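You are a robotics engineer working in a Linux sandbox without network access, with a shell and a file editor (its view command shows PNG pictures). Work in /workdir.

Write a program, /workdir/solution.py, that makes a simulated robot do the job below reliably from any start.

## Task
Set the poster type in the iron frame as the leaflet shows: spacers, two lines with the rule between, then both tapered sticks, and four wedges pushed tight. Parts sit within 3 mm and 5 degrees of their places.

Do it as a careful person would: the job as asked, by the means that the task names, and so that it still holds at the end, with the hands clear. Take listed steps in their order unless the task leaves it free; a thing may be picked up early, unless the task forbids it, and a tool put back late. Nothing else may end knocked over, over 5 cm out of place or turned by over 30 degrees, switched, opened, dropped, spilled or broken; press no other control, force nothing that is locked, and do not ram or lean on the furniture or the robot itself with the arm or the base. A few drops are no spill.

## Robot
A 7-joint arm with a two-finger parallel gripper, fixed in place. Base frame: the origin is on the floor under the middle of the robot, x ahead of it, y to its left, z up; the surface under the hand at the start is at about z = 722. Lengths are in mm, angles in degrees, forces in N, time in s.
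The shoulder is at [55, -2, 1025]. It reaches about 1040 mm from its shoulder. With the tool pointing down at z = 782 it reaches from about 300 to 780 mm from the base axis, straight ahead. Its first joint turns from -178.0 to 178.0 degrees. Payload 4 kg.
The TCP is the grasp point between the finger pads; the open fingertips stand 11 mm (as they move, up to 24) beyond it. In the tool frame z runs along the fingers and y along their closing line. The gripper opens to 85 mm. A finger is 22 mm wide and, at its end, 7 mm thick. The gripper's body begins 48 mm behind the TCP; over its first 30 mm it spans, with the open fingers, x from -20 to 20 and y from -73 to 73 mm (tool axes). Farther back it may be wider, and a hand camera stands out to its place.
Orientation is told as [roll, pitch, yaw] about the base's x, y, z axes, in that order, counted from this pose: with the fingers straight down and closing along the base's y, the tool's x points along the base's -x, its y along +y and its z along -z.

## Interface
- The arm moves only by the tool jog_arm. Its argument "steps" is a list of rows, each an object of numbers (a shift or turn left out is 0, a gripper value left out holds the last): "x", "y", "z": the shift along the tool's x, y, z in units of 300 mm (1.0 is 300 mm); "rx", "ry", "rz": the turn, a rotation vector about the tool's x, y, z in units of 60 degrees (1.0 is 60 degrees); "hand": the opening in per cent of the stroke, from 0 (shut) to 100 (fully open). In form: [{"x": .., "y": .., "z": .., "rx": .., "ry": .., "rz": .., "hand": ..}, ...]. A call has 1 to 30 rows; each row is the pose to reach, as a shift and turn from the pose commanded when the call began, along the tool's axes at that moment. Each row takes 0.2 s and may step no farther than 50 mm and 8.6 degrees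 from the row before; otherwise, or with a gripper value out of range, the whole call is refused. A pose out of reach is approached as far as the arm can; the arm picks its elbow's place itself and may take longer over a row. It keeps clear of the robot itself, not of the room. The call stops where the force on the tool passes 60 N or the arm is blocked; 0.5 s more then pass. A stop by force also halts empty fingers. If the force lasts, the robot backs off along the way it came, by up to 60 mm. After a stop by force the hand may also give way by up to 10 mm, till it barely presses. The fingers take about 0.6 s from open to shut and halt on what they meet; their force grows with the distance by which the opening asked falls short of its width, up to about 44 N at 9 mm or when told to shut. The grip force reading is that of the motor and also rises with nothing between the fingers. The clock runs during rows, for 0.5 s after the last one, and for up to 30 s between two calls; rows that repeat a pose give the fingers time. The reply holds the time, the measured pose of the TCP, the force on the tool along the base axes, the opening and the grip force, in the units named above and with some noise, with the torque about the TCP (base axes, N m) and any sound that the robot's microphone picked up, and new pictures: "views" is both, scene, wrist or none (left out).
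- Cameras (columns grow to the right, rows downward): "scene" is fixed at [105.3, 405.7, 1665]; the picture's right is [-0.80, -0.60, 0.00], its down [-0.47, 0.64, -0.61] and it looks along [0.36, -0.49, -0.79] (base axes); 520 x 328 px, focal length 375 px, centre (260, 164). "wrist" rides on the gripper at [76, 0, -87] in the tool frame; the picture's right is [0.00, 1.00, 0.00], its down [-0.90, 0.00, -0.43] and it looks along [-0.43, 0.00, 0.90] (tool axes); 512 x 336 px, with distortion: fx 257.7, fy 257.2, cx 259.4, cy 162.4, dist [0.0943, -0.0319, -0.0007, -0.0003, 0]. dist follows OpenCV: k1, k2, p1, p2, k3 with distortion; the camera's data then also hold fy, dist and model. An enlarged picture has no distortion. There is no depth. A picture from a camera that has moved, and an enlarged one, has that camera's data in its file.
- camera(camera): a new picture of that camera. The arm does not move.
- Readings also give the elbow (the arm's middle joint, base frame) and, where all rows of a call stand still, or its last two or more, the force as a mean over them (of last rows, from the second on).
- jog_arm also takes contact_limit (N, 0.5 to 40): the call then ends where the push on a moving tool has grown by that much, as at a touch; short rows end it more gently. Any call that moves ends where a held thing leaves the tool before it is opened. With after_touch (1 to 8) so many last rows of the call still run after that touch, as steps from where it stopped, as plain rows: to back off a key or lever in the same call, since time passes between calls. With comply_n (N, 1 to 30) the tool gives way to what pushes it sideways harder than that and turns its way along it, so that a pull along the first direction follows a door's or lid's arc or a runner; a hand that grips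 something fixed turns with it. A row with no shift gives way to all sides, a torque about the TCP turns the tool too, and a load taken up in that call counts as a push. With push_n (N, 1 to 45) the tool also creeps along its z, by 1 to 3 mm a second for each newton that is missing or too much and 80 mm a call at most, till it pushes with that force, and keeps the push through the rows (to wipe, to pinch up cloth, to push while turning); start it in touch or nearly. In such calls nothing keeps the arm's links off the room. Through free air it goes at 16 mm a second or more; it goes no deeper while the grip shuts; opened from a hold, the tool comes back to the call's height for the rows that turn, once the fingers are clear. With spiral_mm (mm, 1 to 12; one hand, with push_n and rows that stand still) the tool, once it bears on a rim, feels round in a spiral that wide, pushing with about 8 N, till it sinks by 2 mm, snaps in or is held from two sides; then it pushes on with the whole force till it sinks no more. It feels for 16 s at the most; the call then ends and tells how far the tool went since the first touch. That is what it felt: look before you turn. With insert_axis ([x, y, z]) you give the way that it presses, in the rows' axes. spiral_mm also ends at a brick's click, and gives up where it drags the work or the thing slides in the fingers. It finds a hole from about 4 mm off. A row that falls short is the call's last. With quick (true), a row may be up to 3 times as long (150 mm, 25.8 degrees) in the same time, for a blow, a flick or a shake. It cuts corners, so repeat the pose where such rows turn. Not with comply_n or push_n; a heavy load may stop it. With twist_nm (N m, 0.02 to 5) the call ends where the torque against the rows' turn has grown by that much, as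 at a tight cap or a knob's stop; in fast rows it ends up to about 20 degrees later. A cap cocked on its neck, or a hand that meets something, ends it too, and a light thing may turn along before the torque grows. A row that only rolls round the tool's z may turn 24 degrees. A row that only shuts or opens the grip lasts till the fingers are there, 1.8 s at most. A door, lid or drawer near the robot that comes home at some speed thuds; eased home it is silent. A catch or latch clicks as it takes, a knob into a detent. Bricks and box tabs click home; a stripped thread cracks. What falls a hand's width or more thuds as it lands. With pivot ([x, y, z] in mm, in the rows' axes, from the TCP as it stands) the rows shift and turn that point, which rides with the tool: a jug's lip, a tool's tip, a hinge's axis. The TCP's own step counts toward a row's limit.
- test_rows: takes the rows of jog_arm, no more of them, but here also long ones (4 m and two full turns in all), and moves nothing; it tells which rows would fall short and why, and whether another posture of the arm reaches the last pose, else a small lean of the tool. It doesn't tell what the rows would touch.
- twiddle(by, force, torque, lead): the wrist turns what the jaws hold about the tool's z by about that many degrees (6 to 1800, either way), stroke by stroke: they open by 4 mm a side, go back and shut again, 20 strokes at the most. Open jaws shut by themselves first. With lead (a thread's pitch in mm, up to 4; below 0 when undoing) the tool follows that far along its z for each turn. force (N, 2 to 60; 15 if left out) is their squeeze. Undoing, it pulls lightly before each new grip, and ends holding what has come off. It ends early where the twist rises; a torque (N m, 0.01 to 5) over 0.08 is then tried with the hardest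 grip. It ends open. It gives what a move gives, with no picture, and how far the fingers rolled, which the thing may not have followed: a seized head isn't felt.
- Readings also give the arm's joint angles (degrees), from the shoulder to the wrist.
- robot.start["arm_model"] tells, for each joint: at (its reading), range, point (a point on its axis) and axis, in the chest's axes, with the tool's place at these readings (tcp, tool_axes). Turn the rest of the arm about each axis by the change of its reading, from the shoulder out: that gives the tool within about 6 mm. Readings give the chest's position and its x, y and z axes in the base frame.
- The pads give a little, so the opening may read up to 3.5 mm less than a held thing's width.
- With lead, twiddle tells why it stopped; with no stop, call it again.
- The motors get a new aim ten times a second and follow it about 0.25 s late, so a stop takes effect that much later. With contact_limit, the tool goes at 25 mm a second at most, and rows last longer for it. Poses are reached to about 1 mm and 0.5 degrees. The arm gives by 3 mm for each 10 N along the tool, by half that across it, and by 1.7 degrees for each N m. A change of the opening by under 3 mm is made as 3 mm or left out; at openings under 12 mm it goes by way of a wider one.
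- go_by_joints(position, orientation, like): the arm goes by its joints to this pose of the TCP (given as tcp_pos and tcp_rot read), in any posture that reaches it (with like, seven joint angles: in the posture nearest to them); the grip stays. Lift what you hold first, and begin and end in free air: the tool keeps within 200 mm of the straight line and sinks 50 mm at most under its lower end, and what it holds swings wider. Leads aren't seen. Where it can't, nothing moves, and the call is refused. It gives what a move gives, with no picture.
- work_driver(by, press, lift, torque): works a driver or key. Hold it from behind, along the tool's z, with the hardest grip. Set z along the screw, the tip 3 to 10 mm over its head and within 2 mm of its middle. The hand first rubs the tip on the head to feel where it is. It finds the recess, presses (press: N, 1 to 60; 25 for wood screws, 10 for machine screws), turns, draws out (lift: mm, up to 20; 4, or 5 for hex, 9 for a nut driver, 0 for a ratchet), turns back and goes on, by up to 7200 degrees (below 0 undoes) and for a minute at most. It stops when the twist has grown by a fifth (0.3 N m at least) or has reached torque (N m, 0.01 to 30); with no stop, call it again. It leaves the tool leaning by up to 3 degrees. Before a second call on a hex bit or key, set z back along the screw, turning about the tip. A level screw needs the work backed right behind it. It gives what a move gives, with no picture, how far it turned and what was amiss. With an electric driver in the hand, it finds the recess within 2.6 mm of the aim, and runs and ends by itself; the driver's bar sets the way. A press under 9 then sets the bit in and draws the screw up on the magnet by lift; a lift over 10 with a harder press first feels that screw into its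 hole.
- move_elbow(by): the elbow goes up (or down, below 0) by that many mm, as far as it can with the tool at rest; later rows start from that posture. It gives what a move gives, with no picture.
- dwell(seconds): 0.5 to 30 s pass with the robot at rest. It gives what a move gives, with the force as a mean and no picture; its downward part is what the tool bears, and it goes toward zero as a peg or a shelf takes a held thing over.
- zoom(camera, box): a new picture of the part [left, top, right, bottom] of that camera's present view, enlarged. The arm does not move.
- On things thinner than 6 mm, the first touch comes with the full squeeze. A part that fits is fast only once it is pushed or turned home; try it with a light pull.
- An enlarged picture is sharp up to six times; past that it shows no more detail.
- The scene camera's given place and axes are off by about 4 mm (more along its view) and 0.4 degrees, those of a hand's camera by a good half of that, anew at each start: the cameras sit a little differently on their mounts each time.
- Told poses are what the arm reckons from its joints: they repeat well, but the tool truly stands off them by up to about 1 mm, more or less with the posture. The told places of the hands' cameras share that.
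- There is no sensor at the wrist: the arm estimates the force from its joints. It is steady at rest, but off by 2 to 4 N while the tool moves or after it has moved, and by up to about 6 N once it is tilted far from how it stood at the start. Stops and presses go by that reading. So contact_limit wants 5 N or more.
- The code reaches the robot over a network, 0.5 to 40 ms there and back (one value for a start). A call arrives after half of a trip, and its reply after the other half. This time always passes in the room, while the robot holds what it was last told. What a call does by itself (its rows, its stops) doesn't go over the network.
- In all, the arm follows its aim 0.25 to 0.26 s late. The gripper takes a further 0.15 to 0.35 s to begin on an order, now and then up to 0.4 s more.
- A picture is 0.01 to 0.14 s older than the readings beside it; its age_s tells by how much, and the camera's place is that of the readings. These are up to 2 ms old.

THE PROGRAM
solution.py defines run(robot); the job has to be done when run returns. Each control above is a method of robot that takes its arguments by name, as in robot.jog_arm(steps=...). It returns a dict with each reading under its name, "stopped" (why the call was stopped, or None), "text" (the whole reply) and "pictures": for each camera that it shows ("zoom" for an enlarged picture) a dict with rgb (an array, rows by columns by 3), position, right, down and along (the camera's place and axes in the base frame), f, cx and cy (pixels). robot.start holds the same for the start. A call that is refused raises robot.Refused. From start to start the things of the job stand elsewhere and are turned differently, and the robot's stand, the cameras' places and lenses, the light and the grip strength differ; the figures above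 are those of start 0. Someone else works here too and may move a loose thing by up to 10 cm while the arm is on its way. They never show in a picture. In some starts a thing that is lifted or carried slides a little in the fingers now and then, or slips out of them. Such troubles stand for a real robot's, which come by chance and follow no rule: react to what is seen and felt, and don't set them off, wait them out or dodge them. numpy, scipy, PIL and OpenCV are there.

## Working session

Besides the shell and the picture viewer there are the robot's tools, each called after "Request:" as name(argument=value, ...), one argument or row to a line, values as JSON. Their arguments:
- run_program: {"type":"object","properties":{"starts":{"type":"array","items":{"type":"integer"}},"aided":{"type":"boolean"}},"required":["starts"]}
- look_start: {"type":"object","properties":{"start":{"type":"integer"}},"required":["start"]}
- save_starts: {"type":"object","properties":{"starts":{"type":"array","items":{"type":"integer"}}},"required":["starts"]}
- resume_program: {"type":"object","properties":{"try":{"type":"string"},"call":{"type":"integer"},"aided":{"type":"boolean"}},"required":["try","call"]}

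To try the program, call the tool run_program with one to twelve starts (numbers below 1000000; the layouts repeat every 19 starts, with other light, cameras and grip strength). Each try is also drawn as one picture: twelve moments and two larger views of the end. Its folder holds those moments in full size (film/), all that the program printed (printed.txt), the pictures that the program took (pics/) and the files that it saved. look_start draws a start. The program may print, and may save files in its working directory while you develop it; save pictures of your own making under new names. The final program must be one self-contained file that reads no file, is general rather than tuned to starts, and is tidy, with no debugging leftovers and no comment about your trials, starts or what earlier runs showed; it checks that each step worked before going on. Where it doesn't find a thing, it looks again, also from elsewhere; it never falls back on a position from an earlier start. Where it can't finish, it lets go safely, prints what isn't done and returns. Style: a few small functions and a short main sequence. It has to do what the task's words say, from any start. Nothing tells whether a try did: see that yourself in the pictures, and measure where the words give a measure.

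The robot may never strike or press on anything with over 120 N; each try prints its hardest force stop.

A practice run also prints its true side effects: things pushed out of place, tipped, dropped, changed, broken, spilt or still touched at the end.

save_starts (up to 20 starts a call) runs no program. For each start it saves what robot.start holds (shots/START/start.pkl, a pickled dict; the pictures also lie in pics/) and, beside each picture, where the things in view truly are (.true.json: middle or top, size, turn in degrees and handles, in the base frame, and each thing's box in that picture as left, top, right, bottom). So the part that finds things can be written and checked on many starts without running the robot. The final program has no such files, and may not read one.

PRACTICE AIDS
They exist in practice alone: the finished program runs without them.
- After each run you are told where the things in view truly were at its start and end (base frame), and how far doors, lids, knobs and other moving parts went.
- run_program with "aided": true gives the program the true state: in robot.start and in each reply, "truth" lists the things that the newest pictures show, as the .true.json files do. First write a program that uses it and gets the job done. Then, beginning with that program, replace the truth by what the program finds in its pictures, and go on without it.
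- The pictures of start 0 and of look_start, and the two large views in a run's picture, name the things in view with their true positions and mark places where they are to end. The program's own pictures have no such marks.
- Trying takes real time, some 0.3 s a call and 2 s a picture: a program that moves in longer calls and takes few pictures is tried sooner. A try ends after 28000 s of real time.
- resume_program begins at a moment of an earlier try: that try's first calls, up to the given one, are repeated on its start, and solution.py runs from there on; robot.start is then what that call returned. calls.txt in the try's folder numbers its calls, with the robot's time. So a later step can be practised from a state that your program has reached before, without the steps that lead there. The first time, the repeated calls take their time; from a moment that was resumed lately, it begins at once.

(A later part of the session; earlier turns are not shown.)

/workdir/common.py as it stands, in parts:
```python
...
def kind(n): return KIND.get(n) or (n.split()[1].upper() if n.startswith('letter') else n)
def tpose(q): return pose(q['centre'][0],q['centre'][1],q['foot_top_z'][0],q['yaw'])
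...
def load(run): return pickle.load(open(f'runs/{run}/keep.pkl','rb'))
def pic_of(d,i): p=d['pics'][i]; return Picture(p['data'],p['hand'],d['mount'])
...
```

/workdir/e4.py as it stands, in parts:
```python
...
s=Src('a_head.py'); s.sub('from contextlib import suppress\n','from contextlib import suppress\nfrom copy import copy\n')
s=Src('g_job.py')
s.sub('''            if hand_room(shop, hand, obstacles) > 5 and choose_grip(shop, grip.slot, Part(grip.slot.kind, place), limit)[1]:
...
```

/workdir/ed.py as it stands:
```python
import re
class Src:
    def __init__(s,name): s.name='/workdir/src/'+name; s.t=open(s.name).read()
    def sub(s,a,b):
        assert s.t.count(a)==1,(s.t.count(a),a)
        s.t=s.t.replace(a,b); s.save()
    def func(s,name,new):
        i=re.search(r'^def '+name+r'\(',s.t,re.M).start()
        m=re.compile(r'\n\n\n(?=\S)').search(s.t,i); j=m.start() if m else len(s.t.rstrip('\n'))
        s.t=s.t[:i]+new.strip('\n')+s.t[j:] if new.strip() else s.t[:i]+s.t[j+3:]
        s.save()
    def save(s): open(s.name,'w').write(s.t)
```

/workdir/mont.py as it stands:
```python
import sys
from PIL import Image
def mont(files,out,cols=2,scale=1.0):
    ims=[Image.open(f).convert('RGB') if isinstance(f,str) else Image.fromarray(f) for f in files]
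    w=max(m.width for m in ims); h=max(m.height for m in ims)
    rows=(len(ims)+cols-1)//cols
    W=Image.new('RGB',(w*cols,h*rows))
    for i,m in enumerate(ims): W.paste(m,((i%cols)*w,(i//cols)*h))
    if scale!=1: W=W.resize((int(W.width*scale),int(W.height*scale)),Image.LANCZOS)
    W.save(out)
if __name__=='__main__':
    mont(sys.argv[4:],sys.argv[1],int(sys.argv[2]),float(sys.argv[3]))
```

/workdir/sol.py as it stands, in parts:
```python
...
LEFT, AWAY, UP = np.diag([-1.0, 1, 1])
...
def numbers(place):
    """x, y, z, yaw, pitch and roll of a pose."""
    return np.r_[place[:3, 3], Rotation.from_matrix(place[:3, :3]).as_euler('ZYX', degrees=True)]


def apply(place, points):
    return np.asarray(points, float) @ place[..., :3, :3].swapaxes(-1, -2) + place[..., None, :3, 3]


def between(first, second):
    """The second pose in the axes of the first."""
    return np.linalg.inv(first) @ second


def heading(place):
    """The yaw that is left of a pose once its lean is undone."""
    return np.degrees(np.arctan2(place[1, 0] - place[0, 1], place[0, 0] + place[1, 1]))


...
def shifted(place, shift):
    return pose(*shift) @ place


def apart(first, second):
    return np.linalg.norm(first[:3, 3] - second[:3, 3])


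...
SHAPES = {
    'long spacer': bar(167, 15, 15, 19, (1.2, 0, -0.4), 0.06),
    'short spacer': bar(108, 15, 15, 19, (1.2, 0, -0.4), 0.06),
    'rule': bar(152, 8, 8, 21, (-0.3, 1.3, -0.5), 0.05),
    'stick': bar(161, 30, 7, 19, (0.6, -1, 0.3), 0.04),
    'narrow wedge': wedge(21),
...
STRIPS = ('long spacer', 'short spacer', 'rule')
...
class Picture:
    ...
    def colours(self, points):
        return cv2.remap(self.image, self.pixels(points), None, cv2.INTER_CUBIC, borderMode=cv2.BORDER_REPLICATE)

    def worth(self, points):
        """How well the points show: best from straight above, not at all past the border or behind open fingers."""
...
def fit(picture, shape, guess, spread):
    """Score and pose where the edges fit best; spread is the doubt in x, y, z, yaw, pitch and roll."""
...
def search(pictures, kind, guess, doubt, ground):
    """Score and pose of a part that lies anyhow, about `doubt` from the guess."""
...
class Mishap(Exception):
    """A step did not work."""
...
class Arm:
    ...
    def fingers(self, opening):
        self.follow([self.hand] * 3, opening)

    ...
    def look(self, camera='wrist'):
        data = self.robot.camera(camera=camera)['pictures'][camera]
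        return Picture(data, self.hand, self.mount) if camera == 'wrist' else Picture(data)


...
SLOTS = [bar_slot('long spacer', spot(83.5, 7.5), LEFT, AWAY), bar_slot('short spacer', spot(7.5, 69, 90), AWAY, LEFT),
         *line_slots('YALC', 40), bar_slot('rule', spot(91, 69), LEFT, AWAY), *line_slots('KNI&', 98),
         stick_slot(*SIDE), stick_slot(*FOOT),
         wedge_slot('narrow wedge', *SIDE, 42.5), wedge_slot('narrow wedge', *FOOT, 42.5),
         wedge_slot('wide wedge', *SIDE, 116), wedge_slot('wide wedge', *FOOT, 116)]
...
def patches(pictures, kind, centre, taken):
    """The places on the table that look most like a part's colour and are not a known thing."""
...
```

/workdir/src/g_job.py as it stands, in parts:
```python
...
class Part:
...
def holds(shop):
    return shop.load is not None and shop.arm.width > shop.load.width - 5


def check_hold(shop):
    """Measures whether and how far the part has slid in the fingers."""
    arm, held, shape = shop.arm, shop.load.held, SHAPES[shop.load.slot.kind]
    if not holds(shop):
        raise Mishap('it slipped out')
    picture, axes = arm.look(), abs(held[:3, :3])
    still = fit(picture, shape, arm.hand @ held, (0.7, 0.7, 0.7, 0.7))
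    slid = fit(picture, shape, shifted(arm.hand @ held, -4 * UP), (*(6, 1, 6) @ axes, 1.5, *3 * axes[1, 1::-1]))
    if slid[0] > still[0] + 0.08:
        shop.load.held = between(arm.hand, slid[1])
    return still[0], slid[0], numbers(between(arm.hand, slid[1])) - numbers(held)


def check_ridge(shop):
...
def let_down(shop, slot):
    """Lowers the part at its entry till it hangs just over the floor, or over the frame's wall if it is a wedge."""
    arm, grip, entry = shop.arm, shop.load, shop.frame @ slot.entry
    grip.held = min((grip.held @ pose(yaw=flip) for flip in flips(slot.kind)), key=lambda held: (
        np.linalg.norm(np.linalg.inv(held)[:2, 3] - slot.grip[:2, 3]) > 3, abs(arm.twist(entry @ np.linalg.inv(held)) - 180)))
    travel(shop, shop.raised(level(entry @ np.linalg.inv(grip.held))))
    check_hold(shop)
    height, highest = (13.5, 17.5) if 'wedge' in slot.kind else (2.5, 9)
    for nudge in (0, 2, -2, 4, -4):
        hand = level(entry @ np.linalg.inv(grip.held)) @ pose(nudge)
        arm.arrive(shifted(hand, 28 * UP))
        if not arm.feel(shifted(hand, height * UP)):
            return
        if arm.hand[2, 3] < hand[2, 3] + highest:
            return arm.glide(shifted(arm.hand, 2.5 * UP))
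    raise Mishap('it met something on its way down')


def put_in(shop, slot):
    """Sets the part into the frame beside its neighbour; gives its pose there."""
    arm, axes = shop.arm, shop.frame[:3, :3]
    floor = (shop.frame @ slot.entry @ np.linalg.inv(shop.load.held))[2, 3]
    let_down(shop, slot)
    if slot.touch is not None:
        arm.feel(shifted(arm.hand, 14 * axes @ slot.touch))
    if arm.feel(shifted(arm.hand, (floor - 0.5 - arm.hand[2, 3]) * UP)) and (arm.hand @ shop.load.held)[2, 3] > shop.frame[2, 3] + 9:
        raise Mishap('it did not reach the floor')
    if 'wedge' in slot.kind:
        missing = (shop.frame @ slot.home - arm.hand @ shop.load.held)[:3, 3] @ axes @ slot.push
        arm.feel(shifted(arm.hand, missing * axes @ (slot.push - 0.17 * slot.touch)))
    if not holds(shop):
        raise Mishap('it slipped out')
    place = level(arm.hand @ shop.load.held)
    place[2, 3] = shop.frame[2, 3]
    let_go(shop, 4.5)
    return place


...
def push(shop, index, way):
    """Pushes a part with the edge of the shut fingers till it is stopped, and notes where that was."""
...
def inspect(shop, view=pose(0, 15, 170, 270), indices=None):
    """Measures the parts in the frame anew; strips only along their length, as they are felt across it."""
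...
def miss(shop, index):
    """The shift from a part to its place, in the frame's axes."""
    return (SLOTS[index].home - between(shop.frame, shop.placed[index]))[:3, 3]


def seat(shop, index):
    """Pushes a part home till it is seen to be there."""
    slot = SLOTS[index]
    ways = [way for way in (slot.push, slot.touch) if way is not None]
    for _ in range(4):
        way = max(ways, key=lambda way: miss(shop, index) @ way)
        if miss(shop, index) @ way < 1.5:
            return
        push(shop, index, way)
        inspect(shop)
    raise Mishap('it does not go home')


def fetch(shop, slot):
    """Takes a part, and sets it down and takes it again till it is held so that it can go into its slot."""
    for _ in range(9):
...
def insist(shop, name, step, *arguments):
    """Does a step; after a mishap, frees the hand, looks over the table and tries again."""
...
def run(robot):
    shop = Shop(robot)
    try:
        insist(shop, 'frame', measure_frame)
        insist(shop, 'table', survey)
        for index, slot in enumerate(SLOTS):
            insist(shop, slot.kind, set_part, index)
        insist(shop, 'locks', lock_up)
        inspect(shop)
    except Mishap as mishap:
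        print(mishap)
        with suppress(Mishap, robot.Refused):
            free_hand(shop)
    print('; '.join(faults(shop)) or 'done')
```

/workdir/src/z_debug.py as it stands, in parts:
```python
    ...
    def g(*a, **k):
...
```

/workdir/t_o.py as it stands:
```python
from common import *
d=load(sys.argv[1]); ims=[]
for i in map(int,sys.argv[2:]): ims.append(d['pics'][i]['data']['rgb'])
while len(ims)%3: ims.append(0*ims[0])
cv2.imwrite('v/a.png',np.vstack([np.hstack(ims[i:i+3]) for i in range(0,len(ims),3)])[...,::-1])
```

```bash
cd /workdir && awk '/^> set_part  12/{f=1} f{print}' runs/020_start133/log.txt | sed -E 's/miss long.*(stic\[[^]]*\] stic\[[^]]*\]).*scores.* ([0-9]+ [0-9]+)$/MISS \1 \2/; s/ j3 .* e [0-9]+//' | grep -v " pic \|loose " | cut -c1-170 | head -120
```

```text
> set_part  12
  > take  stick
    > approach  stick stick[279.8   7.7 -24.  -10.4   0.    0. ]True
      #484 t=871 jog_12  [ 217.7   10.2   91.  -171.6   -0.4    0. ] F [-0.2, 1.2, 0.5] w 85.1 0.0 
      #485 t=873 jog_5  [271.9   9.4  72.3 170.    0.3  -0.3] F [0.48, -0.07, 0.31] w 85.1 0.0 
    < approach Grip([272.5   9.   13.1 169.8   0.    0. ] held=[  -8.    -0.   -37.1 -180.     0.     0. ] w=21.2 o=35 True up=[0. 0. 1.])
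    #487 t=875 jog_3  [272.    9.4  36.9 169.6   0.1   0.1] F [1.3, 1.09, 0.01] w 35.6 0.0 
    #488 t=876 jog_2  [272.2   9.4  37.3 169.6   0.1   0.1] F [1.5, 1.8, 1.2] w 35.6 0.0 
    #489 t=878 jog_11 6 [273.1   8.4  13.5 170.1   0.1   0.1] F [-0.37, 0.23, -0.04] w 35.6 0.1 
    #490 t=880 jog_3  [273.6   8.2  13.9 170.1  -0.2  -0.1] F [0.79, 0.09, -0.01] w 21.6 32.4 
    #491 t=882 jog_5  [273.1   8.1  72.3 170.1  -0.2   0. ] F [0.09, 0.92, -0.05] w 21.6 32.9 
  > put_in  stick
    #492 t=884 jog_10  [-28.3 -69.9  71.3 175.6  -0.3   0.1] F [-0.71, 1.23, -0.71] w 20.9 32.7 
    > check_hold 
    < check_hold [0.46,0.54,[  3.2  -0.3   0.4 360.   -1.8   0. ]]
    #494 t=885 jog_3  [-27.9 -70.3  65.5 176.1   0.4  -0.1] F [-0.54, 0.28, -1.27] w 20.9 33.2 
    #495 t=886 jog_2  [-27.5 -70.   66.5 176.2  -0.3   0. ] F [0.5, 1.5, -2.2] w 20.9 32.7 
    #496 t=889 jog_11 6 [-28.4 -70.6  45.4 175.8   0.    0. ] F [-0.8, 0.0, 1.6] w 20.9 32.2 stopped in row 9: TOUCH
    #497 t=890 jog_3  [-28.5 -70.7  47.4 175.7   0.1   0. ] F [0.56, -0.49, -0.92] w 20.9 32.8 
    #498 t=891 jog_6 6 [-28.2 -70.3  45.3 175.7   0.1   0. ] F [-0.5, -0.2, -0.8] w 20.9 33.3 stopped in row 4: TOUCH
    #499 t=892 jog_3  [-28.2 -70.3  45.3 175.7   0.1   0. ] F [-0.42, -0.18, -0.79] w 25.6 0.1 
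    #500 t=894 jog_4  [-28.7 -70.1  71.9 175.7   0.1   0. ] F [-0.75, 0.27, -0.05] w 25.6 0.0 
  < put_in [-21.4 -70.8   0.   -4.3   0.    0. ]
  > seat  12
    > push  12 [0. 1. 0.]
      #501 t=897 jog_15  [-20.6 -94.1  71.9 -90.2  -0.2   0.2] F [0.23, 0.59, 0.17] w 0.0 26.7 
      #502 t=898 jog_3  [-21.9 -92.9  49.9 -89.7   0.2  -0.2] F [0.59, 0.47, 0.19] w 0.0 26.8 
      #503 t=899 jog_2  [-21.3 -93.1  50.  -90.2   0.    0.2] F [-0.5, 0.0, 0.2] w 0.0 26.7 
      #504 t=901 jog_7 6 [-21.6 -94.6  37.9 -90.2  -0.1   0.2] F [-0.01, 2.18, -1.08] w 0.0 26.2 
      #505 t=902 jog_2  [-21.7 -93.2  36.9 -89.7   0.2  -0.2] F [0.4, 1.3, 1.0] w 0.0 26.6 
      #506 t=905 jog_15 6 [-21.4 -70.   37.2 -89.7   0.2  -0.2] F [-1.5, -1.3, -0.3] w 0.0 26.9 stopped in row 11: TOUCH
      #507 t=906 jog_2  [-21.1 -71.8  37.5 -89.7   0.2  -0.2] F [-0.6, -0.9, 0.6] w 0.0 27.0 
      #508 t=907 jog_4  [-21.7 -72.5  72.1 -89.7   0.2  -0.2] F [1.56, -1.04, 1.43] w 0.0 26.5 
      felt [-0.2 -0.5]
    > inspect 
      #509 t=909 jog_6  [  0.9  15.5 169.4 -90.1   0.   -0.1] F [-0.22, 1.09, -0.14] w 85.1 0.0 
    < inspect 
      MISS stic[ 0.5  1.1 -0. ] stic[ 4.2 -2.1  3.1] 49 39
    > push  12 [0. 1. 0.]
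      #511 t=912 jog_6  [-17.7 -75.5  72.6 -90.1  -0.1  -0.2] F [-0.55, 0.93, 0.4] w 0.0 27.0 
      #512 t=913 jog_3  [-16.8 -76.2  49.5 -90.1   0.1   0.1] F [-0.16, -0.5, -0.11] w 0.0 26.3 
      #513 t=914 jog_2  [-17.8 -75.5  50.6 -90.1   0.1   0.1] F [0.0, -0.5, 0.8] w 0.0 25.7 
      #514 t=916 jog_7 6 [-17.4 -75.5  36.9 -89.6   0.    0. ] F [-0.78, 1.23, 1.86] w 0.0 26.8 
      #515 t=917 jog_2  [-17.2 -75.6  37.8 -90.1   0.1   0. ] F [-0.7, 1.5, 2.4] w 0.0 26.3 
      #516 t=919 jog_9 6 [-17.1 -69.3  37.  -90.1  -0.7   0.2] F [0.7, 0.2, -0.3] w 0.0 26.1 stopped in row 6: TOUCH
      #517 t=920 jog_2  [-16.6 -70.5  37.6 -90.1   0.    0. ] F [1.6, 0.1, 0.0] w 0.0 26.4 
      #518 t=921 jog_4  [-16.9 -70.6  71.8 -90.1   0.    0. ] F [0.08, 0.41, 0.07] w 0.0 26.6 
      felt [-4.2 -0.9]
    > inspect 
      #519 t=923 jog_6  [  0.   14.8 170.1 -90.2  -0.2  -0.1] F [-0.37, 0.76, 1.45] w 85.1 0.1 
    < inspect 
      MISS stic[0.4 1.3 0.1] stic[ 4.1 -1.9  3. ] 51 40
    > push  12 [0. 1. 0.]
      #521 t=926 jog_6  [-17.7 -75.5  71.9 -90.1   0.2   0.2] F [0.31, 0.06, -0.42] w 0.0 23.4 
      #522 t=927 jog_3  [-17.4 -75.4  49.4 -90.1  -0.3  -0.1] F [0.55, 0.04, -1.19] w 0.0 23.3 
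      #523 t=928 jog_2  [-16.8 -75.   50.7 -89.8   0.1   0.1] F [-0.1, 0.9, -1.9] w 0.0 22.8 
      #524 t=930 jog_7 6 [-17.8 -76.4  37.2 -89.8   0.1   0.1] F [2.04, -1.34, -0.29] w 0.0 23.6 
      #525 t=931 jog_2  [-17.  -74.4  37.6 -90.3  -0.3  -0.2] F [1.4, -1.0, -0.1] w 0.0 22.9 
      #526 t=932 jog_9 6 [-18.1 -69.5  37.5 -90.2  -0.4  -0.2] F [-1.7, -0.6, -0.4] w 0.0 23.3 stopped in row 5: TOUCH
      #527 t=933 jog_2  [-16.9 -71.4  37.6 -90.3  -0.3  -0.2] F [-0.6, 0.1, -1.1] w 0.0 22.8 
      #528 t=935 jog_4  [-17.4 -71.9  72.  -90.3  -0.3  -0.2] F [0.23, -1.01, 0.69] w 0.0 22.9 
      felt [-4.1 -0.8]
    > inspect 
      #529 t=936 jog_6  [ -0.4  14.5 170.3 -89.8   0.2   0.1] F [0.06, 1.66, 0.17] w 85.1 0.1 
    < inspect 
      MISS stic[ 0.5  1.5 -0. ] stic[ 4.3 -1.8  3.2] 52 41
    > push  12 [0. 1. 0.]
      #531 t=939 jog_6  [-18.  -75.   72.3 -90.2   0.    0.1] F [-0.51, 2.58, -0.69] w 0.0 25.8 
      #532 t=940 jog_3  [-16.5 -75.3  49.9 -90.2   0.    0. ] F [1.04, 0.32, 0.35] w 0.0 25.7 
      #533 t=941 jog_2  [-17.4 -74.9  50.  -89.7   0.    0.1] F [0.2, -0.3, 0.2] w 0.0 25.4 
      #534 t=943 jog_7 6 [-18.1 -75.3  37.1 -90.    0.1  -0.2] F [0.19, 0.73, 0.29] w 0.0 25.5 
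      #535 t=944 jog_2  [-16.6 -75.2  37.2 -90.    0.1  -0.2] F [0.2, 0.6, 0.8] w 0.0 25.7 
      #536 t=945 jog_9 6 [-16.7 -69.3  37.3 -90.   -0.3  -0.3] F [-0.4, 1.2, 0.0] w 0.0 26.1 stopped in row 5: TOUCH
      #537 t=946 jog_2  [-16.7 -70.9  37.2 -90.   -0.2  -0.3] F [0.1, 1.8, 0.8] w 0.0 24.8 
      #538 t=948 jog_4  [-17.5 -71.5  72.8 -90.   -0.2  -0.3] F [1.9, 0.93, -0.3] w 0.0 25.8 
      felt [-4.3 -1. ]
    > inspect 
      #539 t=949 jog_6  [  0.6  14.9 169.6 -90.2   0.1   0.2] F [0.45, 1.48, 2.25] w 85.1 0.0 
    < inspect 
      MISS stic[0.3 1.4 0. ] stic[ 4.  -1.9  3. ] 50 39
  ! seat Mishap('it does not go home')
! set_part Mishap('it does not go home')
> free_hand 
  #541 t=952 jog_3  [  0.6  14.9 169.7 -90.2   0.1   0.2] F [-0.17, 1.53, 1.78] w 85.1 0.0 
> inspect 
  #542 t=953 jog_3  [ -0.2  15.5 169.5 -90.2   0.1   0.2] F [-0.61, 1.14, 2.18] w 85.1 0.1 
< inspect 
  MISS stic[ 0.2  1.5 -0.2] stic[ 4.1 -1.9  3. ] 47 37
> survey 
  #544 t=958 jog_15  [-469.7   16.9  252.2    0.3    0.1   -0.2] F [-0.01, -0.48, -0.17] w 85.1 0.1 
  #546 t=959 move0  [-469.5   17.2  252.3    0.3    0.2   -0.1] F [1.3, -0.3, 0.4] w 85.1 0.0  out of reach, approached as far as the arm can=row 1
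  #547 t=961 jog_6  [-329.6   19.6  249.7   -0.2    0.3   -0.1] F [0.07, 0.26, -0.11] w 85.1 0.0 
  #549 t=963 jog_6  [-190.8   20.4  250.8    0.1   -0.3    0. ] F [0.12, -0.43, 0.35] w 85.1 0.2 
  #551 t=964 jog_6  [-49.7  20.3 250.3   0.1  -0.1   0. ] F [0.29, -0.42, -0.32] w 85.1 0.1 
  #553 t=966 jog_6  [ 90.   19.5 249.5  -0.3  -0.1   0. ] F [1.06, 0.8, 0.25] w 85.1 0.1 
  #555 t=968 jog_6  [229.8  21.  249.1   0.1   0.2   0.2] F [0.18, 0.36, -1.03] w 85.1 0.0 
  #557 t=970 jog_6  [369.7  19.2 249.8  -0.6  -7.2   6.4] F [0.54, -0.37, 0.8] w 85.1 0.1 
  #559 t=973 jog_12  [370.1  -4.5 250.1 -86.1   4.7   6.1] F [0.0, 1.2, -0.1] w 85.1 0.0 
  #560 t=976 jog_15  [ 370.3  -29.7  250.4 -180.     4.1   -3.1] F [-1.85, 2.33, 0.46] w 85.1 0.0 
  #562 t=978 jog_6  [ 230.   -30.   250.3 -179.9   -0.1   -0.1] F [-1.18, 1.51, -0.49] w 85.1 0.0 
  #564 t=980 jog_6  [ 90.  -30.1 250.3 179.6  -0.1  -0.1] F [-0.12, 1.55, 0.01] w 85.1 0.0 
  #566 t=981 jog_6  [ -50.6  -29.8  249.4 -180.     0.1    0. ] F [0.9, 0.22, 0.8] w 85.1 0.1 
  #568 t=983 jog_6  [-189.8  -30.7  250.6 -180.     0.1    0. ] F [-1.07, 0.2, 0.04] w 85.1 0.0 
  #570 t=985 jog_6  [-330.3  -30.8  249.9 -180.    -0.3    0.2] F [0.71, 0.8, 0.0] w 85.1 0.0 
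  #572 t=987 jog_6  [-469.5  -30.   249.6 -179.6    0.1   -0.2] F [-1.12, 0.78, -1.31] w 85.1 0.0 
> set_part  12
  > seat  12
    > push  12 [0. 1. 0.]
      #574 t=994 jog_12  [-108.1  -68.2  108.2 -106.3   -0.2   -0.2] F [0.4, 2.2, 0.6] w 0.0 23.5 
      #575 t=995 jog_5  [-17.4 -75.7  72.4 -89.9   0.    0.2] F [-1.15, 1.09, 0.64] w 0.0 24.0 
      #576 t=996 jog_3  [-17.3 -75.4  49.9 -90.    0.    0.2] F [-0.26, 0.54, -0.93] w 0.0 23.6 
      #577 t=998 jog_7 6 [-17.6 -75.9  37.8 -90.    0.    0.2] F [0.82, 0.57, -0.86] w 0.0 23.7 
      #578 t=999 jog_2  [-17.6 -74.3  36.7 -90.2  -0.1  -0.3] F [1.1, 1.9, -0.5] w 0.0 23.9 
      #579 t=1000 jog_8 6 [-17.3 -69.3  37.5 -90.3  -0.6  -0.3] F [0.5, 1.1, -0.1] w 0.0 23.4 stopped in row 5: TOUCH
      #580 t=1001 jog_2  [-17.6 -71.6  37.2 -90.3  -0.2  -0. ] F [1.2, 0.7, -1.5] w 0.0 23.8 
      #581 t=1003 jog_4  [-17.5 -71.2  72.  -90.3  -0.2  -0.1] F [0.29, 0.74, 1.35] w 0.0 24.0 
      felt [-4.1 -0.9]
    > inspect 
      #582 t=1004 jog_6  [  0.8  14.3 170.4 -90.    0.2  -0.3] F [0.04, 0.62, -0.42] w 85.1 0.1 
    < inspect 
```

```bash
cd /workdir && export OMP_NUM_THREADS=1; grep -n "pic\|set_part" runs/020_start133/log.txt | awk '/set_part  12/{f=1} f&&n<7{print;n++}'; cat > t_ev.py <<'E'
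from common import *
def final(run):
    d=load(run); F=d['frame']; T={}
    for p in d['pics'][-1:]:
        for q in p['truth'] or []:
            k=kind(q['name'])
            if k not in SHAPES: continue
            pl=between(F,tpose(q)); i=min((i for i,s in enumerate(SLOTS) if s.kind==k),key=lambda i:apart(SLOTS[i].home,pl))
            T[i]=(pl[:3,3]-SLOTS[i].home[:3,3],(heading(between(SLOTS[i].home,pl))+(90 if k in STRIPS+('I',) else 180))%(180 if k in STRIPS+('I',) else 360)-(90 if k in STRIPS+('I',) else 180),q['tilt'])
    return T
for run in sorted(glob.glob('runs/'+sys.argv[1]+'*')):
    T=final(run[5:]); off=np.median([T[i][0] for i in T if i<11],0)
    print(run[5:],len(T),'off',off.round(1),'type max %.1f'%max(np.linalg.norm(T[i][0]-off) for i in T if i<11),'locks',*['%d:%.1f'%(i,np.linalg.norm(T[i][0]-off)) for i in sorted(T) if i>10],'yaw %.1f'%max(abs(v[1]) for v in T.values()),'tilt',max(v[2] for v in T.values()))
E
python t_ev.py 020
```

```text
720:> set_part  12
725:      #486 pic 101
735:      #493 pic 102
758:      #510 pic 103
773:      #520 pic 104
788:      #530 pic 105
803:      #540 pic 106
020_start124 16 off [ 0.3  0.1 -0.1] type max 0.7 locks 11:2.0 12:0.5 14:1.8 15:1.1 16:1.7 yaw 0.1 tilt 0
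020_start125 16 off [-0.4  0.2  0.5] type max 0.7 locks 11:1.5 12:0.8 13:0.7 15:1.3 16:1.9 yaw 0.2 tilt 1
020_start126 16 off [-0.2  0.3  0.3] type max 0.7 locks 11:1.8 12:2.0 13:1.1 15:1.0 16:0.9 yaw 0.1 tilt 2
020_start127 16 off [0.5 0.6 0.4] type max 0.8 locks 11:2.1 12:1.1 13:0.2 15:1.1 16:1.8 yaw 0.1 tilt 2
020_start128 16 off [-0.4  0.2  0.1] type max 0.8 locks 11:2.5 12:1.2 13:0.4 15:1.3 16:1.3 yaw 0.2 tilt 1
020_start129 16 off [-0.5 -0.1  0.2] type max 0.5 locks 11:0.7 12:1.2 13:2.6 15:1.5 16:1.6 yaw 0.1 tilt 2
020_start130 16 off [ 0.5 -0.1 -0.1] type max 0.7 locks 11:1.9 12:1.6 13:0.7 15:0.5 16:1.1 yaw 0.1 tilt 1
020_start131 16 off [ 0.  -0.3  0.3] type max 0.7 locks 11:0.6 12:0.7 14:1.4 15:2.1 16:2.0 yaw 0.1 tilt 1
020_start132 16 off [0.2 0.3 0.3] type max 0.7 locks 11:1.9 12:0.7 14:2.4 15:1.0 16:1.8 yaw 0.1 tilt 0
020_start133 16 off [-0.1 -1.1  0. ] type max 1.1 locks 11:0.6 12:17.4 14:2.0 15:2.1 16:1.1 yaw 1.1 tilt 5
020_start134 16 off [ 0.2 -0.6 -0.1] type max 0.7 locks 11:1.6 12:0.7 13:0.6 15:1.2 16:2.0 yaw 0.1 tilt 1
020_start135 16 off [-0.5  0.5  0.4] type max 0.7 locks 11:1.2 12:1.2 14:0.5 15:1.2 16:1.4 yaw 0.1 tilt 0
```

```bash
cd /workdir && export OMP_NUM_THREADS=1; python t_o.py 020_start133 101 102 103; python - <<'E'
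from common import *
d=load('020_start133')
for i in (101,102,103):
    p=d['pics'][i]
    for q in p['truth']:
        if kind(q['name'])=='stick': print(i,apply(np.linalg.inv(d['frame']),[q['centre']]),q['tilt'],q['foot_top_z'], p['load'] is not None and numbers(between(p['hand'],tpose(q))))
E
cat t_slide.py | head -40
```

```text
101 [[279.93   7.   -14.99]] 0 [722.0, 741.0] False
101 [[71.93  0.93 10.01]] 0 [746.0, 765.0] False
102 [[-25.05 -70.1   43.01]] 1 [778.0, 799.0] [  -3.51   -0.12  -39.28 -179.6    -0.3     0.1 ]
102 [[71.93  0.93 10.01]] 0 [746.0, 765.0] [-94.94 -78.41 -70.67  90.4    0.1    0.3 ]
103 [[-27.05 -49.1   16.01]] 4 [746.0, 777.0] False
103 [[71.93  0.93 10.01]] 0 [746.0, 765.0] False
from common import *
import re
for run in sys.argv[1:]:
    d=load(run); log=open(f'runs/{run}/log.txt').read()
    res=re.findall(r'> check_hold  (.*)\n.*pic (\d+)\n.*check_hold \[([\d.]+),([\d.]+),\[(.*?)\]\]',log)
    for k,i,a,b,v in res:
        p=d['pics'][int(i)]; est=p['hand']@p['load']
        T=[q for q in p['truth'] if kind(q['name'])==k]
        q=min(T,key=lambda q:np.linalg.norm(np.array(q['centre'])-est[:3,3]))
        h=q['size'][2]
        dv=apply(np.linalg.inv(p['hand']),[q['centre']])[0]-apply(p['load'],[[0,0,h/2]])[0]
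        v=np.array(v.split(),float); v[3]=(v[3]+180)%360-180
        if np.abs(dv).max()>1.6 or q['tilt']>1 or float(b)>float(a)+0.06: print(run[4:],k,'truth',dv.round(1),'tilt',q['tilt'],'| fit',a,b,v)
    j=[float(x) for x in re.findall(r'j3 (\S+)',log)]; print(run,'j3',min(j),max(j))
```

View /workdir/v/a.png

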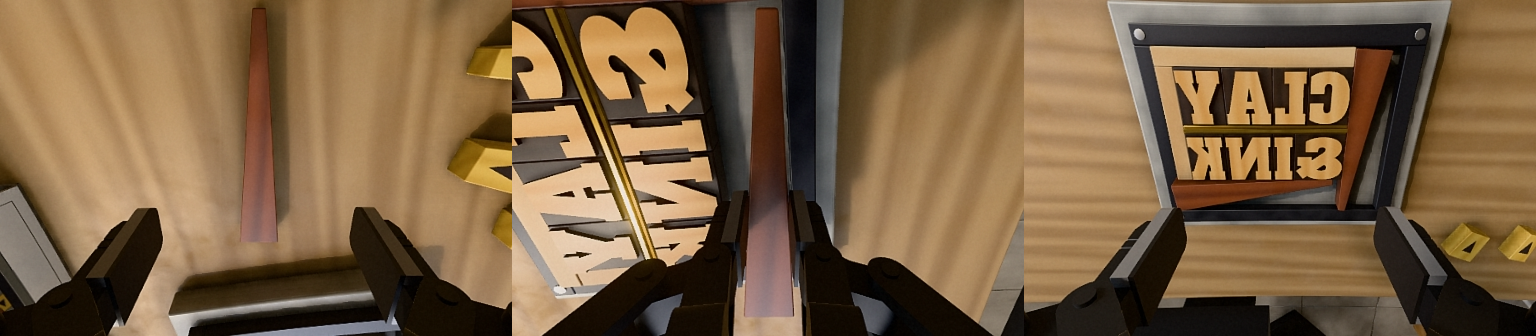

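```bash
cd /workdir && export OMP_NUM_THREADS=1; cat > t_sl.py <<'E'
from common import *
import os
def gather():
    out=[]
    for run in sorted(glob.glob('runs/01[79]_*')+glob.glob('runs/02*')):
        d=load(run[5:]); log=open(run+'/log.txt').read().split('\n'); k=None
        import re
        kinds={}
        for l in log:
            if l.startswith('> set_part'): k=SLOTS[int(l.split()[-1])].kind
            m=re.search(r'#\d+ pic (\d+)',l)
            if m: kinds[int(m.group(1))]=k
        for i,p in enumerate(d['pics']):
            if p['stack'][-1:]!=['check_hold'] or not p['truth']: continue
            k=kinds[i]; est=p['hand']@p['load']; T=[q for q in p['truth'] if kind(q['name'])==k]
            q=min(T,key=lambda q:np.linalg.norm(np.array(q['centre'])-est[:3,3]),default=None); dv=None
            if q:
                dv=apply(np.linalg.inv(p['hand']),[q['centre']])[0]-apply(p['load'],[[0,0,q['size'][2]/2]])[0]
                if np.linalg.norm(dv)>25: dv=None
            out.append(dict(run=run[5:],i=i,kind=k,dv=dv,tilt=q and q['tilt'],pic=pic_of(d,i),hand=p['hand'],held=p['load']))
    return out
if __name__=='__main__':
    C=gather(); pickle.dump(C,open('slides.pkl','wb')); print(len(C),sum(c['dv'] is None for c in C))
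    for c in C:
        if c['dv'] is not None and (np.abs(c['dv']).max()>2 or c['tilt']>2): print(c['run'][-3:],c['i'],c['kind'][:8],c['dv'].round(1),c['tilt'],end=' | ')
E
python t_sl.py
```

```text
415 23
100 27 long spa [ 0.6 -0.3 -2.3] 0 | 101 64 Y [-0.1  0.4 -5.2] 1 | 101 89 & [-0.6  0.  -4. ] 1 | 101 92 stick [-3.9  0.1 -0.5] 1 | 102 32 Y [-0.6 -0.2 -4. ] 0 | 102 57 C [-0.  -0.6 -4.5] 1 | 103 40 L [-0.7 -0.6 -4.1] 0 | 104 68 N [-0.7 -0.7 -3.3] 0 | 104 71 I [ 0.3  0.1 -2.7] 2 | 106 43 long spa [ 0.1  0.7 -0.2] 179 | 106 88 & [-0.5 -0.2 -9.1] 2 | 110 53 A [-0.  -0.5 -2.3] 0 | 110 75 & [-0.1 -0.1 -3.8] 0 | 111 59 C [-0.7  0.5 -8.3] 1 | 118 45 long spa [-0.   0.2  0.4] 180 | 120 188 rule [ 0.9  0.1 -1. ] 180 | 122 136 rule [ 0.7  0.  -0.5] 179 | 122 218 stick [ 1.2 -0.7  0.2] 3 | 124 29 long spa [-0.2  0.  -4.2] 0 | 124 44 C [-0.9  0.2 -4.6] 1 | 126 68 C [ 0.1  0.1 -2.7] 0 | 126 126 stick [ 3.6 -0.4  0.4] 0 | 129 52 Y [ 0.2 -0.3 -2.8] 1 | 129 83 stick [-4.1 -0.4 -0.3] 1 | 133 78 & [-0.5  0.5 -5.6] 1 | 133 102 stick [ 3.3 -0.1  0.1] 1 | 135 60 N [ 0.3 -0.2 -3.6] 0 | 
```

```bash
cd /workdir && export OMP_NUM_THREADS=1; cat > t_sl2.py <<'E'
from common import *
import multiprocessing as mp
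C=[c for c in pickle.load(open('slides.pkl','rb')) if c['dv'] is not None and c['tilt']<10]
def job(n):
    c=C[n]; held,shape,P=c['held'],SHAPES[c['kind']],c['pic']; axes=abs(held[:3,:3]); pl=c['hand']@held
    still=fit(P,shape,pl,(.7,.7,.7,.7))
    slid=fit(P,shape,shifted(pl,-4*UP),(*(6,1,6)@axes,1.5,*3*axes[1,1::-1]))
    lev=fit(P,shape,shifted(pl,-4*UP),(*(6,1,6)@axes,1.5))
    mid=lambda p:apply(between(c['hand'],p),[[0,0,10]])[0]-apply(held,[[0,0,10]])[0]
    return still[0],slid[0],mid(slid[1]),lev[0],mid(lev[1])
if __name__=='__main__':
    with mp.Pool(2) as p: R=p.map(job,range(len(C)))
    for grp in ('spacer','rule','stick','wedge',1):
        ids=[n for n,c in enumerate(C) if (len(c['kind'])==1 if grp==1 else grp in c['kind'])]
        for name,a,b in (('slid',1,2),('level',3,4)):
            e=np.array([R[n][b]-C[n]['dv'] for n in ids]); g=np.array([R[n][a]-R[n][0] for n in ids]); mv=np.array([abs(C[n]['dv']).max()>2 for n in ids])
            print(grp,name,len(ids),'err mean',e.mean(0),'sd',e.std(0),'max',abs(e).max(0),'gain still',np.sort(g[~mv])[-4:],'moved',np.sort(g[mv])[:6])
E
python t_sl2.py
```

```text
spacer slid 53 err mean [-0.78 -0.04 -1.79] sd [3.01 0.5  1.97] max [16.1   1.34  7.61] gain still [0.06 0.07 0.07 0.07] moved [0.07 0.08]
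spacer level 53 err mean [-0.18 -0.   -1.  ] sd [1.72 0.48 0.96] max [8.58 1.35 3.51] gain still [0.04 0.04 0.06 0.07] moved [0.06 0.08]
rule slid 23 err mean [-0.59 -0.06 -5.43] sd [1.37 0.4  3.95] max [ 3.73  0.79 11.78] gain still [0.04 0.04 0.05 0.07] moved []
rule level 23 err mean [-0.32 -0.04 -4.09] sd [0.86 0.37 4.62] max [ 3.45  0.7  12.48] gain still [0.02 0.03 0.03 0.04] moved []
stick slid 47 err mean [-0.24 -0.11  0.6 ] sd [1.47 0.5  1.76] max [5.72 1.16 7.77] gain still [0.01 0.02 0.03 0.03] moved [0.02 0.08 0.09 0.15]
stick level 47 err mean [-0.52 -0.11 -0.54] sd [0.78 0.49 0.69] max [2.54 1.2  2.13] gain still [0.01 0.01 0.01 0.01] moved [0.01 0.07 0.09 0.15]
wedge slid 69 err mean [ 1.52 -0.02 -2.7 ] sd [0.47 0.4  0.62] max [2.54 1.13 4.26] gain still [0.05 0.05 0.06 0.07] moved []
wedge level 69 err mean [ 1.55 -0.02 -2.63] sd [0.58 0.4  0.65] max [2.67 1.13 4.49] gain still [0.04 0.04 0.04 0.04] moved []
1 slid 196 err mean [-0.15  0.02 -0.3 ] sd [0.53 0.42 0.51] max [1.49 1.19 1.8 ] gain still [0.03 0.04 0.04 0.04] moved [0.02 0.02 0.04 0.23 0.27 0.28]
1 level 196 err mean [ 0.28  0.02 -0.65] sd [0.56 0.43 0.63] max [1.57 1.17 2.26] gain still [0.01 0.02 0.02 0.04] moved [0.01 0.02 0.03 0.22 0.27 0.28]
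```

```bash
cd /workdir && export OMP_NUM_THREADS=1; cat > t_w.py <<'E'
from common import *
acc={}
for run in sorted(glob.glob('runs/020_*')+glob.glob('runs/017_*')):
    d=load(run[5:])
    for i,p in enumerate(d['pics']):
        if p['stack'][-1:]!=['approach']: continue
        for q in p['truth']:
            k=kind(q['name'])
            if 'wedge' not in k or q['tilt']>0 or q['foot_top_z'][0]>723: continue
            P=pic_of(d,i); pl=tpose(q)
            if P.worth(pl[:3,3])<.2 or np.linalg.norm(P.place[:3,3]-pl[:3,3])>220: continue
            x,y=np.meshgrid(np.arange(-28,28,.1),np.arange(-20,20,.1))
            acc.setdefault(k,[]).append(P.colours(apply(pl,np.dstack([x,y,0*x+19]))))
ims=[]
for k,v in acc.items():
    im=np.clip(np.mean(v,0),0,255).astype('u1').copy(); print(k,len(v))
    for o in (SHAPES[k].outline,SHAPES[k].patches[2][0][0]): cv2.polylines(im,[np.int32((o+[28,20])*10)],True,(0,255,255),1)
    ims.append(im)
cv2.imwrite('v/a.png',np.hstack(ims)[...,::-1])
E
python t_w.py
```

```text
wide wedge 55
narrow wedge 32
```

View /workdir/v/a.png

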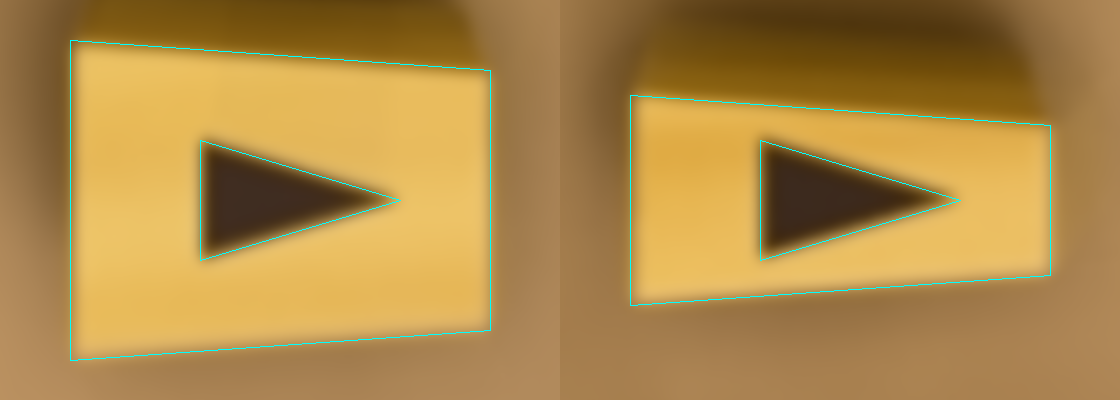

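```bash
cd /workdir && export OMP_NUM_THREADS=1; cat > e5.py <<'E'
from ed import Src
s=Src('g_job.py')
s.func('check_hold','''
def check_hold(shop):
    """Measures whether and how far the part has slid in the fingers. Strips and wedges show that less clearly."""
    arm, held, kind = shop.arm, shop.load.held, shop.load.slot.kind
    if not holds(shop):
        raise Mishap('it slipped out')
    picture, place = arm.look(), arm.hand @ held
    still = fit(picture, SHAPES[kind], place, (0.7, 0.7, 0.7, 0.7))[0]
    score, slid = fit(picture, SHAPES[kind], shifted(place, -4 * UP), (*(7, 1, 6) @ abs(held[:3, :3]), 1.5))
    if apart(slid, place) > 2 and score > still + (0.08 if kind in STRIPS or 'wedge' in kind else 0):
        shop.load.held = between(arm.hand, slid)
    return still, score, numbers(between(arm.hand, slid)) - numbers(held)
''')
s.sub("else (2.5, 9)","else (2.5, 6)")
s.sub("(arm.hand @ shop.load.held)[2, 3] > shop.frame[2, 3] + 9","(arm.hand @ shop.load.held)[2, 3] > shop.frame[2, 3] + 6")
s.func('seat','''
def seat(shop, index):
    """Pushes a part home till it is seen to be there; one that stays out counts as loose again."""
    slot = SLOTS[index]
    ways = [way for way in (slot.push, slot.touch) if way is not None]
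    for _ in range(4):
        way = max(ways, key=lambda way: miss(shop, index) @ way)
        if miss(shop, index) @ way < 1.5:
            return
        push(shop, index, way)
        inspect(shop)
    if np.linalg.norm(miss(shop, index)) > 3:
        shop.loose.append(Part(slot.kind, shop.placed.pop(index), False))
        raise Mishap('it does not go home')
''')
s.sub('''        insist(shop, 'locks', lock_up)
        inspect(shop)
''','''        insist(shop, 'locks', lock_up)
        inspect(shop, indices=range(11))
''')
E
python e5.py; ./build.sh; grep -h "check_ridge" runs/020_*/log.txt | grep "<" | awk '{printf "%s ",$3}'; echo; for r in 124 126 129 130 132 133; do python t_rec.py 020_start$r None 6 | cut -c1-120 | grep -v "^       grip"; done; grep -c "tighten True" runs/020_*/log.txt | tr '\n' ' '; echo; for r in runs/020_*; do grep "< bites" $r/log.txt | tail -2 | tr -d '\n' | sed 's/ *< bites//g'; echo -n " n=$(grep -c '< bites' $r/log.txt) | "; done
```

```text
0.18 0.16 0.12 0.16 0.17 0.22 0.13 0.15 0.19 0.21 0.20 0.11 
start124 9 I  Mishap('the grip missed')
    trace 71 I 0.73 at [-119. -206.  -11.] up [0. 0. 1.] err 1 tilt 0/0
    trace 71 I 0.79 at [-118. -206.  -12.] up [0. 0. 1.] err 1 tilt 0/0
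    trace 71 I 0.27 at [150.  65.  -6.] up [-1.   0.2  0.1] err 381 tilt 85/0
    trace 71 I 0.25 at [468. 338.   1.] up [-0. -1.  0.] err 799 tilt 90/0
    exam 74 I 0.86 at [-119. -206.  -12.] up [0. 0. 1.] err 1 tilt 0/0
start124 12 stick  Mishap('stopped in row 5: the held thing left the
    trace 98 stick 0.36 at [275.   4. -13.] up [0. 0. 1.] err 1 tilt 0/0
    trace 98 stick 0.36 at [275.   4. -13.] up [0. 0. 1.] err 1 tilt 0/0
    trace 98 stick 0.24 at [204.   5.  60.] up [1. 0. 0.] err 103 tilt 90/0
    trace 98 stick 0.36 at [275.   4. -13.] up [0. 0. 1.] err 1 tilt 0/0
    exam 101 stick 0.46 at [276.   4. -15.] up [0. 0. 1.] err 1 tilt 0/0
start124 13 narrow wedge  Mishap('stopped in row 5: the held thing left the
    trace 119 narrow 0.37 at [ 289. -165.   17.] up [ 1.  -0.1  0.1] err 33 tilt 85/0
    trace 119 narrow 0.29 at [ 26. -22.  43.] up [ 1. -0. -0.] err 309 tilt 90/0
    trace 119 narrow 0.47 at [401. -59. -13.] up [-0.1  1.   0. ] err 161 tilt 90/0
    exam 122 narrow 0.52 at [402. -59. -15.] up [-0.1  1.   0. ] err 161 tilt 90/0
    exam 125 narrow 0.91 at [ 380. -101.  -14.] up [0. 0. 1.] err 117 tilt 0/0
start126 5 C  Mishap('stopped in row 9: the held thing left the
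    trace 58 C 0.46 at [-237.   71.  -12.] up [-0.  0. -1.] err 1 tilt 180/180
    trace 58 C 0.49 at [-237.   71.  -13.] up [-0. -0. -1.] err 2 tilt 180/180
    trace 58 C 0.27 at [-99. -68.  24.] up [-0.6  0.4 -0.7] err 199 tilt 137/180
    exam 61 C 0.51 at [-237.   71.  -13.] up [-0.  0. -1.] err 2 tilt 180/180
    exam 64 C 0.61 at [-373.   49.    0.] up [ 0. -1.  0.] err 1 tilt 90/90
    exam 67 C 0.87 at [-368.   51.  -12.] up [0. 0. 1.] err 1 tilt 0/0
start126 7 K  Mishap('stopped in row 6: the held thing left the
    trace 89 K 0.74 at [-301.  114.  -10.] up [0. 0. 1.] err 2 tilt 0/0
    trace 89 K 0.77 at [-301.  113.  -11.] up [0. 0. 1.] err 1 tilt 0/0
    trace 89 K 0.32 at [-71. -16.  10.] up [ 0.1  0.  -1. ] err 266 tilt 177/0
    trace 89 K 0.77 at [-301.  113.  -11.] up [0. 0. 1.] err 2 tilt 0/0
    exam 92 K 0.88 at [-302.  114.  -13.] up [0. 0. 1.] err 1 tilt 0/0
start126 8 N  Mishap('stopped in row 5: the held thing left the
    trace 110 N 0.76 at [-302. -192.  -12.] up [0. 0. 1.] err 1 tilt 0/0
    trace 110 N 0.81 at [-302. -193.  -12.] up [0. 0. 1.] err 1 tilt 0/0
    trace 110 N 0.31 at [-32. -15.  18.] up [ 0.2 -0.1 -1. ] err 325 tilt 166/0
    trace 110 N 0.29 at [-96. -68.  20.] up [ 0.  -0.4 -0.9] err 243 tilt 158/0
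    exam 113 N 0.88 at [-302. -193.  -12.] up [0. 0. 1.] err 1 tilt 0/0
start129 0 long spacer  Mishap('stopped in row 5: the held thing left the
    trace 42 long s 0.63 at [441.  21. -13.] up [0. 0. 1.] err 0 tilt 0/0
    trace 42 long s 0.62 at [441.  21. -14.] up [0. 0. 1.] err 0 tilt 0/0
    trace 42 long s 0.37 at [134.  23.  10.] up [0. 0. 1.] err 308 tilt 0/0
    trace 42 long s 0.38 at [134. -27.  10.] up [0. 0. 1.] err 312 tilt 0/0
    exam 45 long s 0.63 at [441.  21. -14.] up [0. 0. 1.] err 1 tilt 0/0
start130 5 C  Mishap('it was not found where it can be taken')
    trace 61 C 0.83 at [-299.  102.  -12.] up [0. 0. 1.] err 2 tilt 0/0
    trace 61 C 0.83 at [-299.  102.  -12.] up [0. 0. 1.] err 2 tilt 0/0
    trace 61 C 0.83 at [-299.  102.  -12.] up [0. 0. 1.] err 2 tilt 0/0
    trace 61 C 0.38 at [43. 42. 15.] up [-0.   0.3 -1. ] err 347 tilt 163/0
    exam 64 C 0.90 at [-298.  103.  -14.] up [0. 0. 1.] err 2 tilt 0/0
    exam 67 C 0.87 at [-250.   20.  -13.] up [0. 0. 1.] err 1 tilt 0/0
start132 9 I  Mishap('stopped in row 8: the held thing left the
    trace 74 I 0.87 at [-199.  -43.  -12.] up [0. 0. 1.] err 1 tilt 0/0
    trace 74 I 0.87 at [-199.  -43.  -12.] up [0. 0. 1.] err 1 tilt 0/0
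    trace 74 I 0.27 at [-165.   60.  -13.] up [1. 0. 0.] err 109 tilt 90/0
    trace 74 I 0.85 at [-199.  -43.  -12.] up [0. 0. 1.] err 0 tilt 0/0
    exam 77 I 0.93 at [-198.  -42.  -12.] up [0. 0. 1.] err 1 tilt 0/0
start133 2 Y  Mishap('it was not found where it can be taken')
    trace 46 Y 0.88 at [-228.   52.  -12.] up [0. 0. 1.] err 0 tilt 0/0
    trace 46 Y 0.89 at [-228.   52.  -12.] up [0. 0. 1.] err 1 tilt 0/0
    trace 46 Y 0.29 at [-61.  42.  16.] up [-0.1  0.3 -1. ] err 170 tilt 162/0
    trace 46 Y 0.89 at [-228.   52.  -12.] up [0. 0. 1.] err 1 tilt 0/0
    exam 49 Y 0.96 at [-228.   53.  -13.] up [0. 0. 1.] err 1 tilt 0/0
start133 11 stick  Mishap('stopped in row 5: the held thing left the
    trace 95 stick 0.46 at [248. -61. -16.] up [0. 0. 1.] err 2 tilt 0/0
    trace 95 stick 0.46 at [248. -61. -15.] up [0. 0. 1.] err 1 tilt 0/0
    trace 95 stick 0.45 at [248. -61. -15.] up [0. 0. 1.] err 1 tilt 0/0
    trace 95 stick 0.46 at [248. -61. -15.] up [0. 0. 1.] err 1 tilt 0/0
    exam 98 stick 0.52 at [248. -61. -15.] up [0. 0. 1.] err 1 tilt 0/0
start133 12 stick  Mishap('it does not go home')
start133 12 stick  Mishap('it does not go home')
runs/020_start124/log.txt:2 runs/020_start125/log.txt:3 runs/020_start126/log.txt:2 runs/020_start127/log.txt:3 runs/020_start128/log.txt:3 runs/020_start129/log.txt:3 runs/020_start130/log.txt:2 runs/020_start131/log.txt:2 runs/020_start132/log.txt:2 runs/020_start133/log.txt:4 runs/020_start134/log.txt:3 runs/020_start135/log.txt:4 
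 [1.  0.6 1.3] [0.3 1.3 1.3] n=10 |  [1.5 0.7 1.3] [0.4 2.  2.1] n=12 |  [1.8 1.1 1.1] [0.7 1.5 1.5] n=8 |  [1.2 0.6 1. ] [0.3 1.4 1.3] n=12 |  [1.4 0.6 0.8] [0.2 1.6 1.6] n=12 |  [0.5 2.1 1.6] [0.9 1.3 1.4] n=12 |  [1.7 0.5 1.2] [1.1 1.6 1.3] n=10 |  [0.6 1.2 1.6] [-0.1  2.   2.1] n=10 |  [1.3 1.  1.3] [0.2 1.7 1.4] n=10 |  [1.6 1.2 1.3] [3.9 0.3 1.7] n=12 |  [1.1 1.  1.4] [0.5 1.5 1.7] n=10 |  [1.3 1.  1.3] [0.4 1.2 1.5] n=16 | 
```

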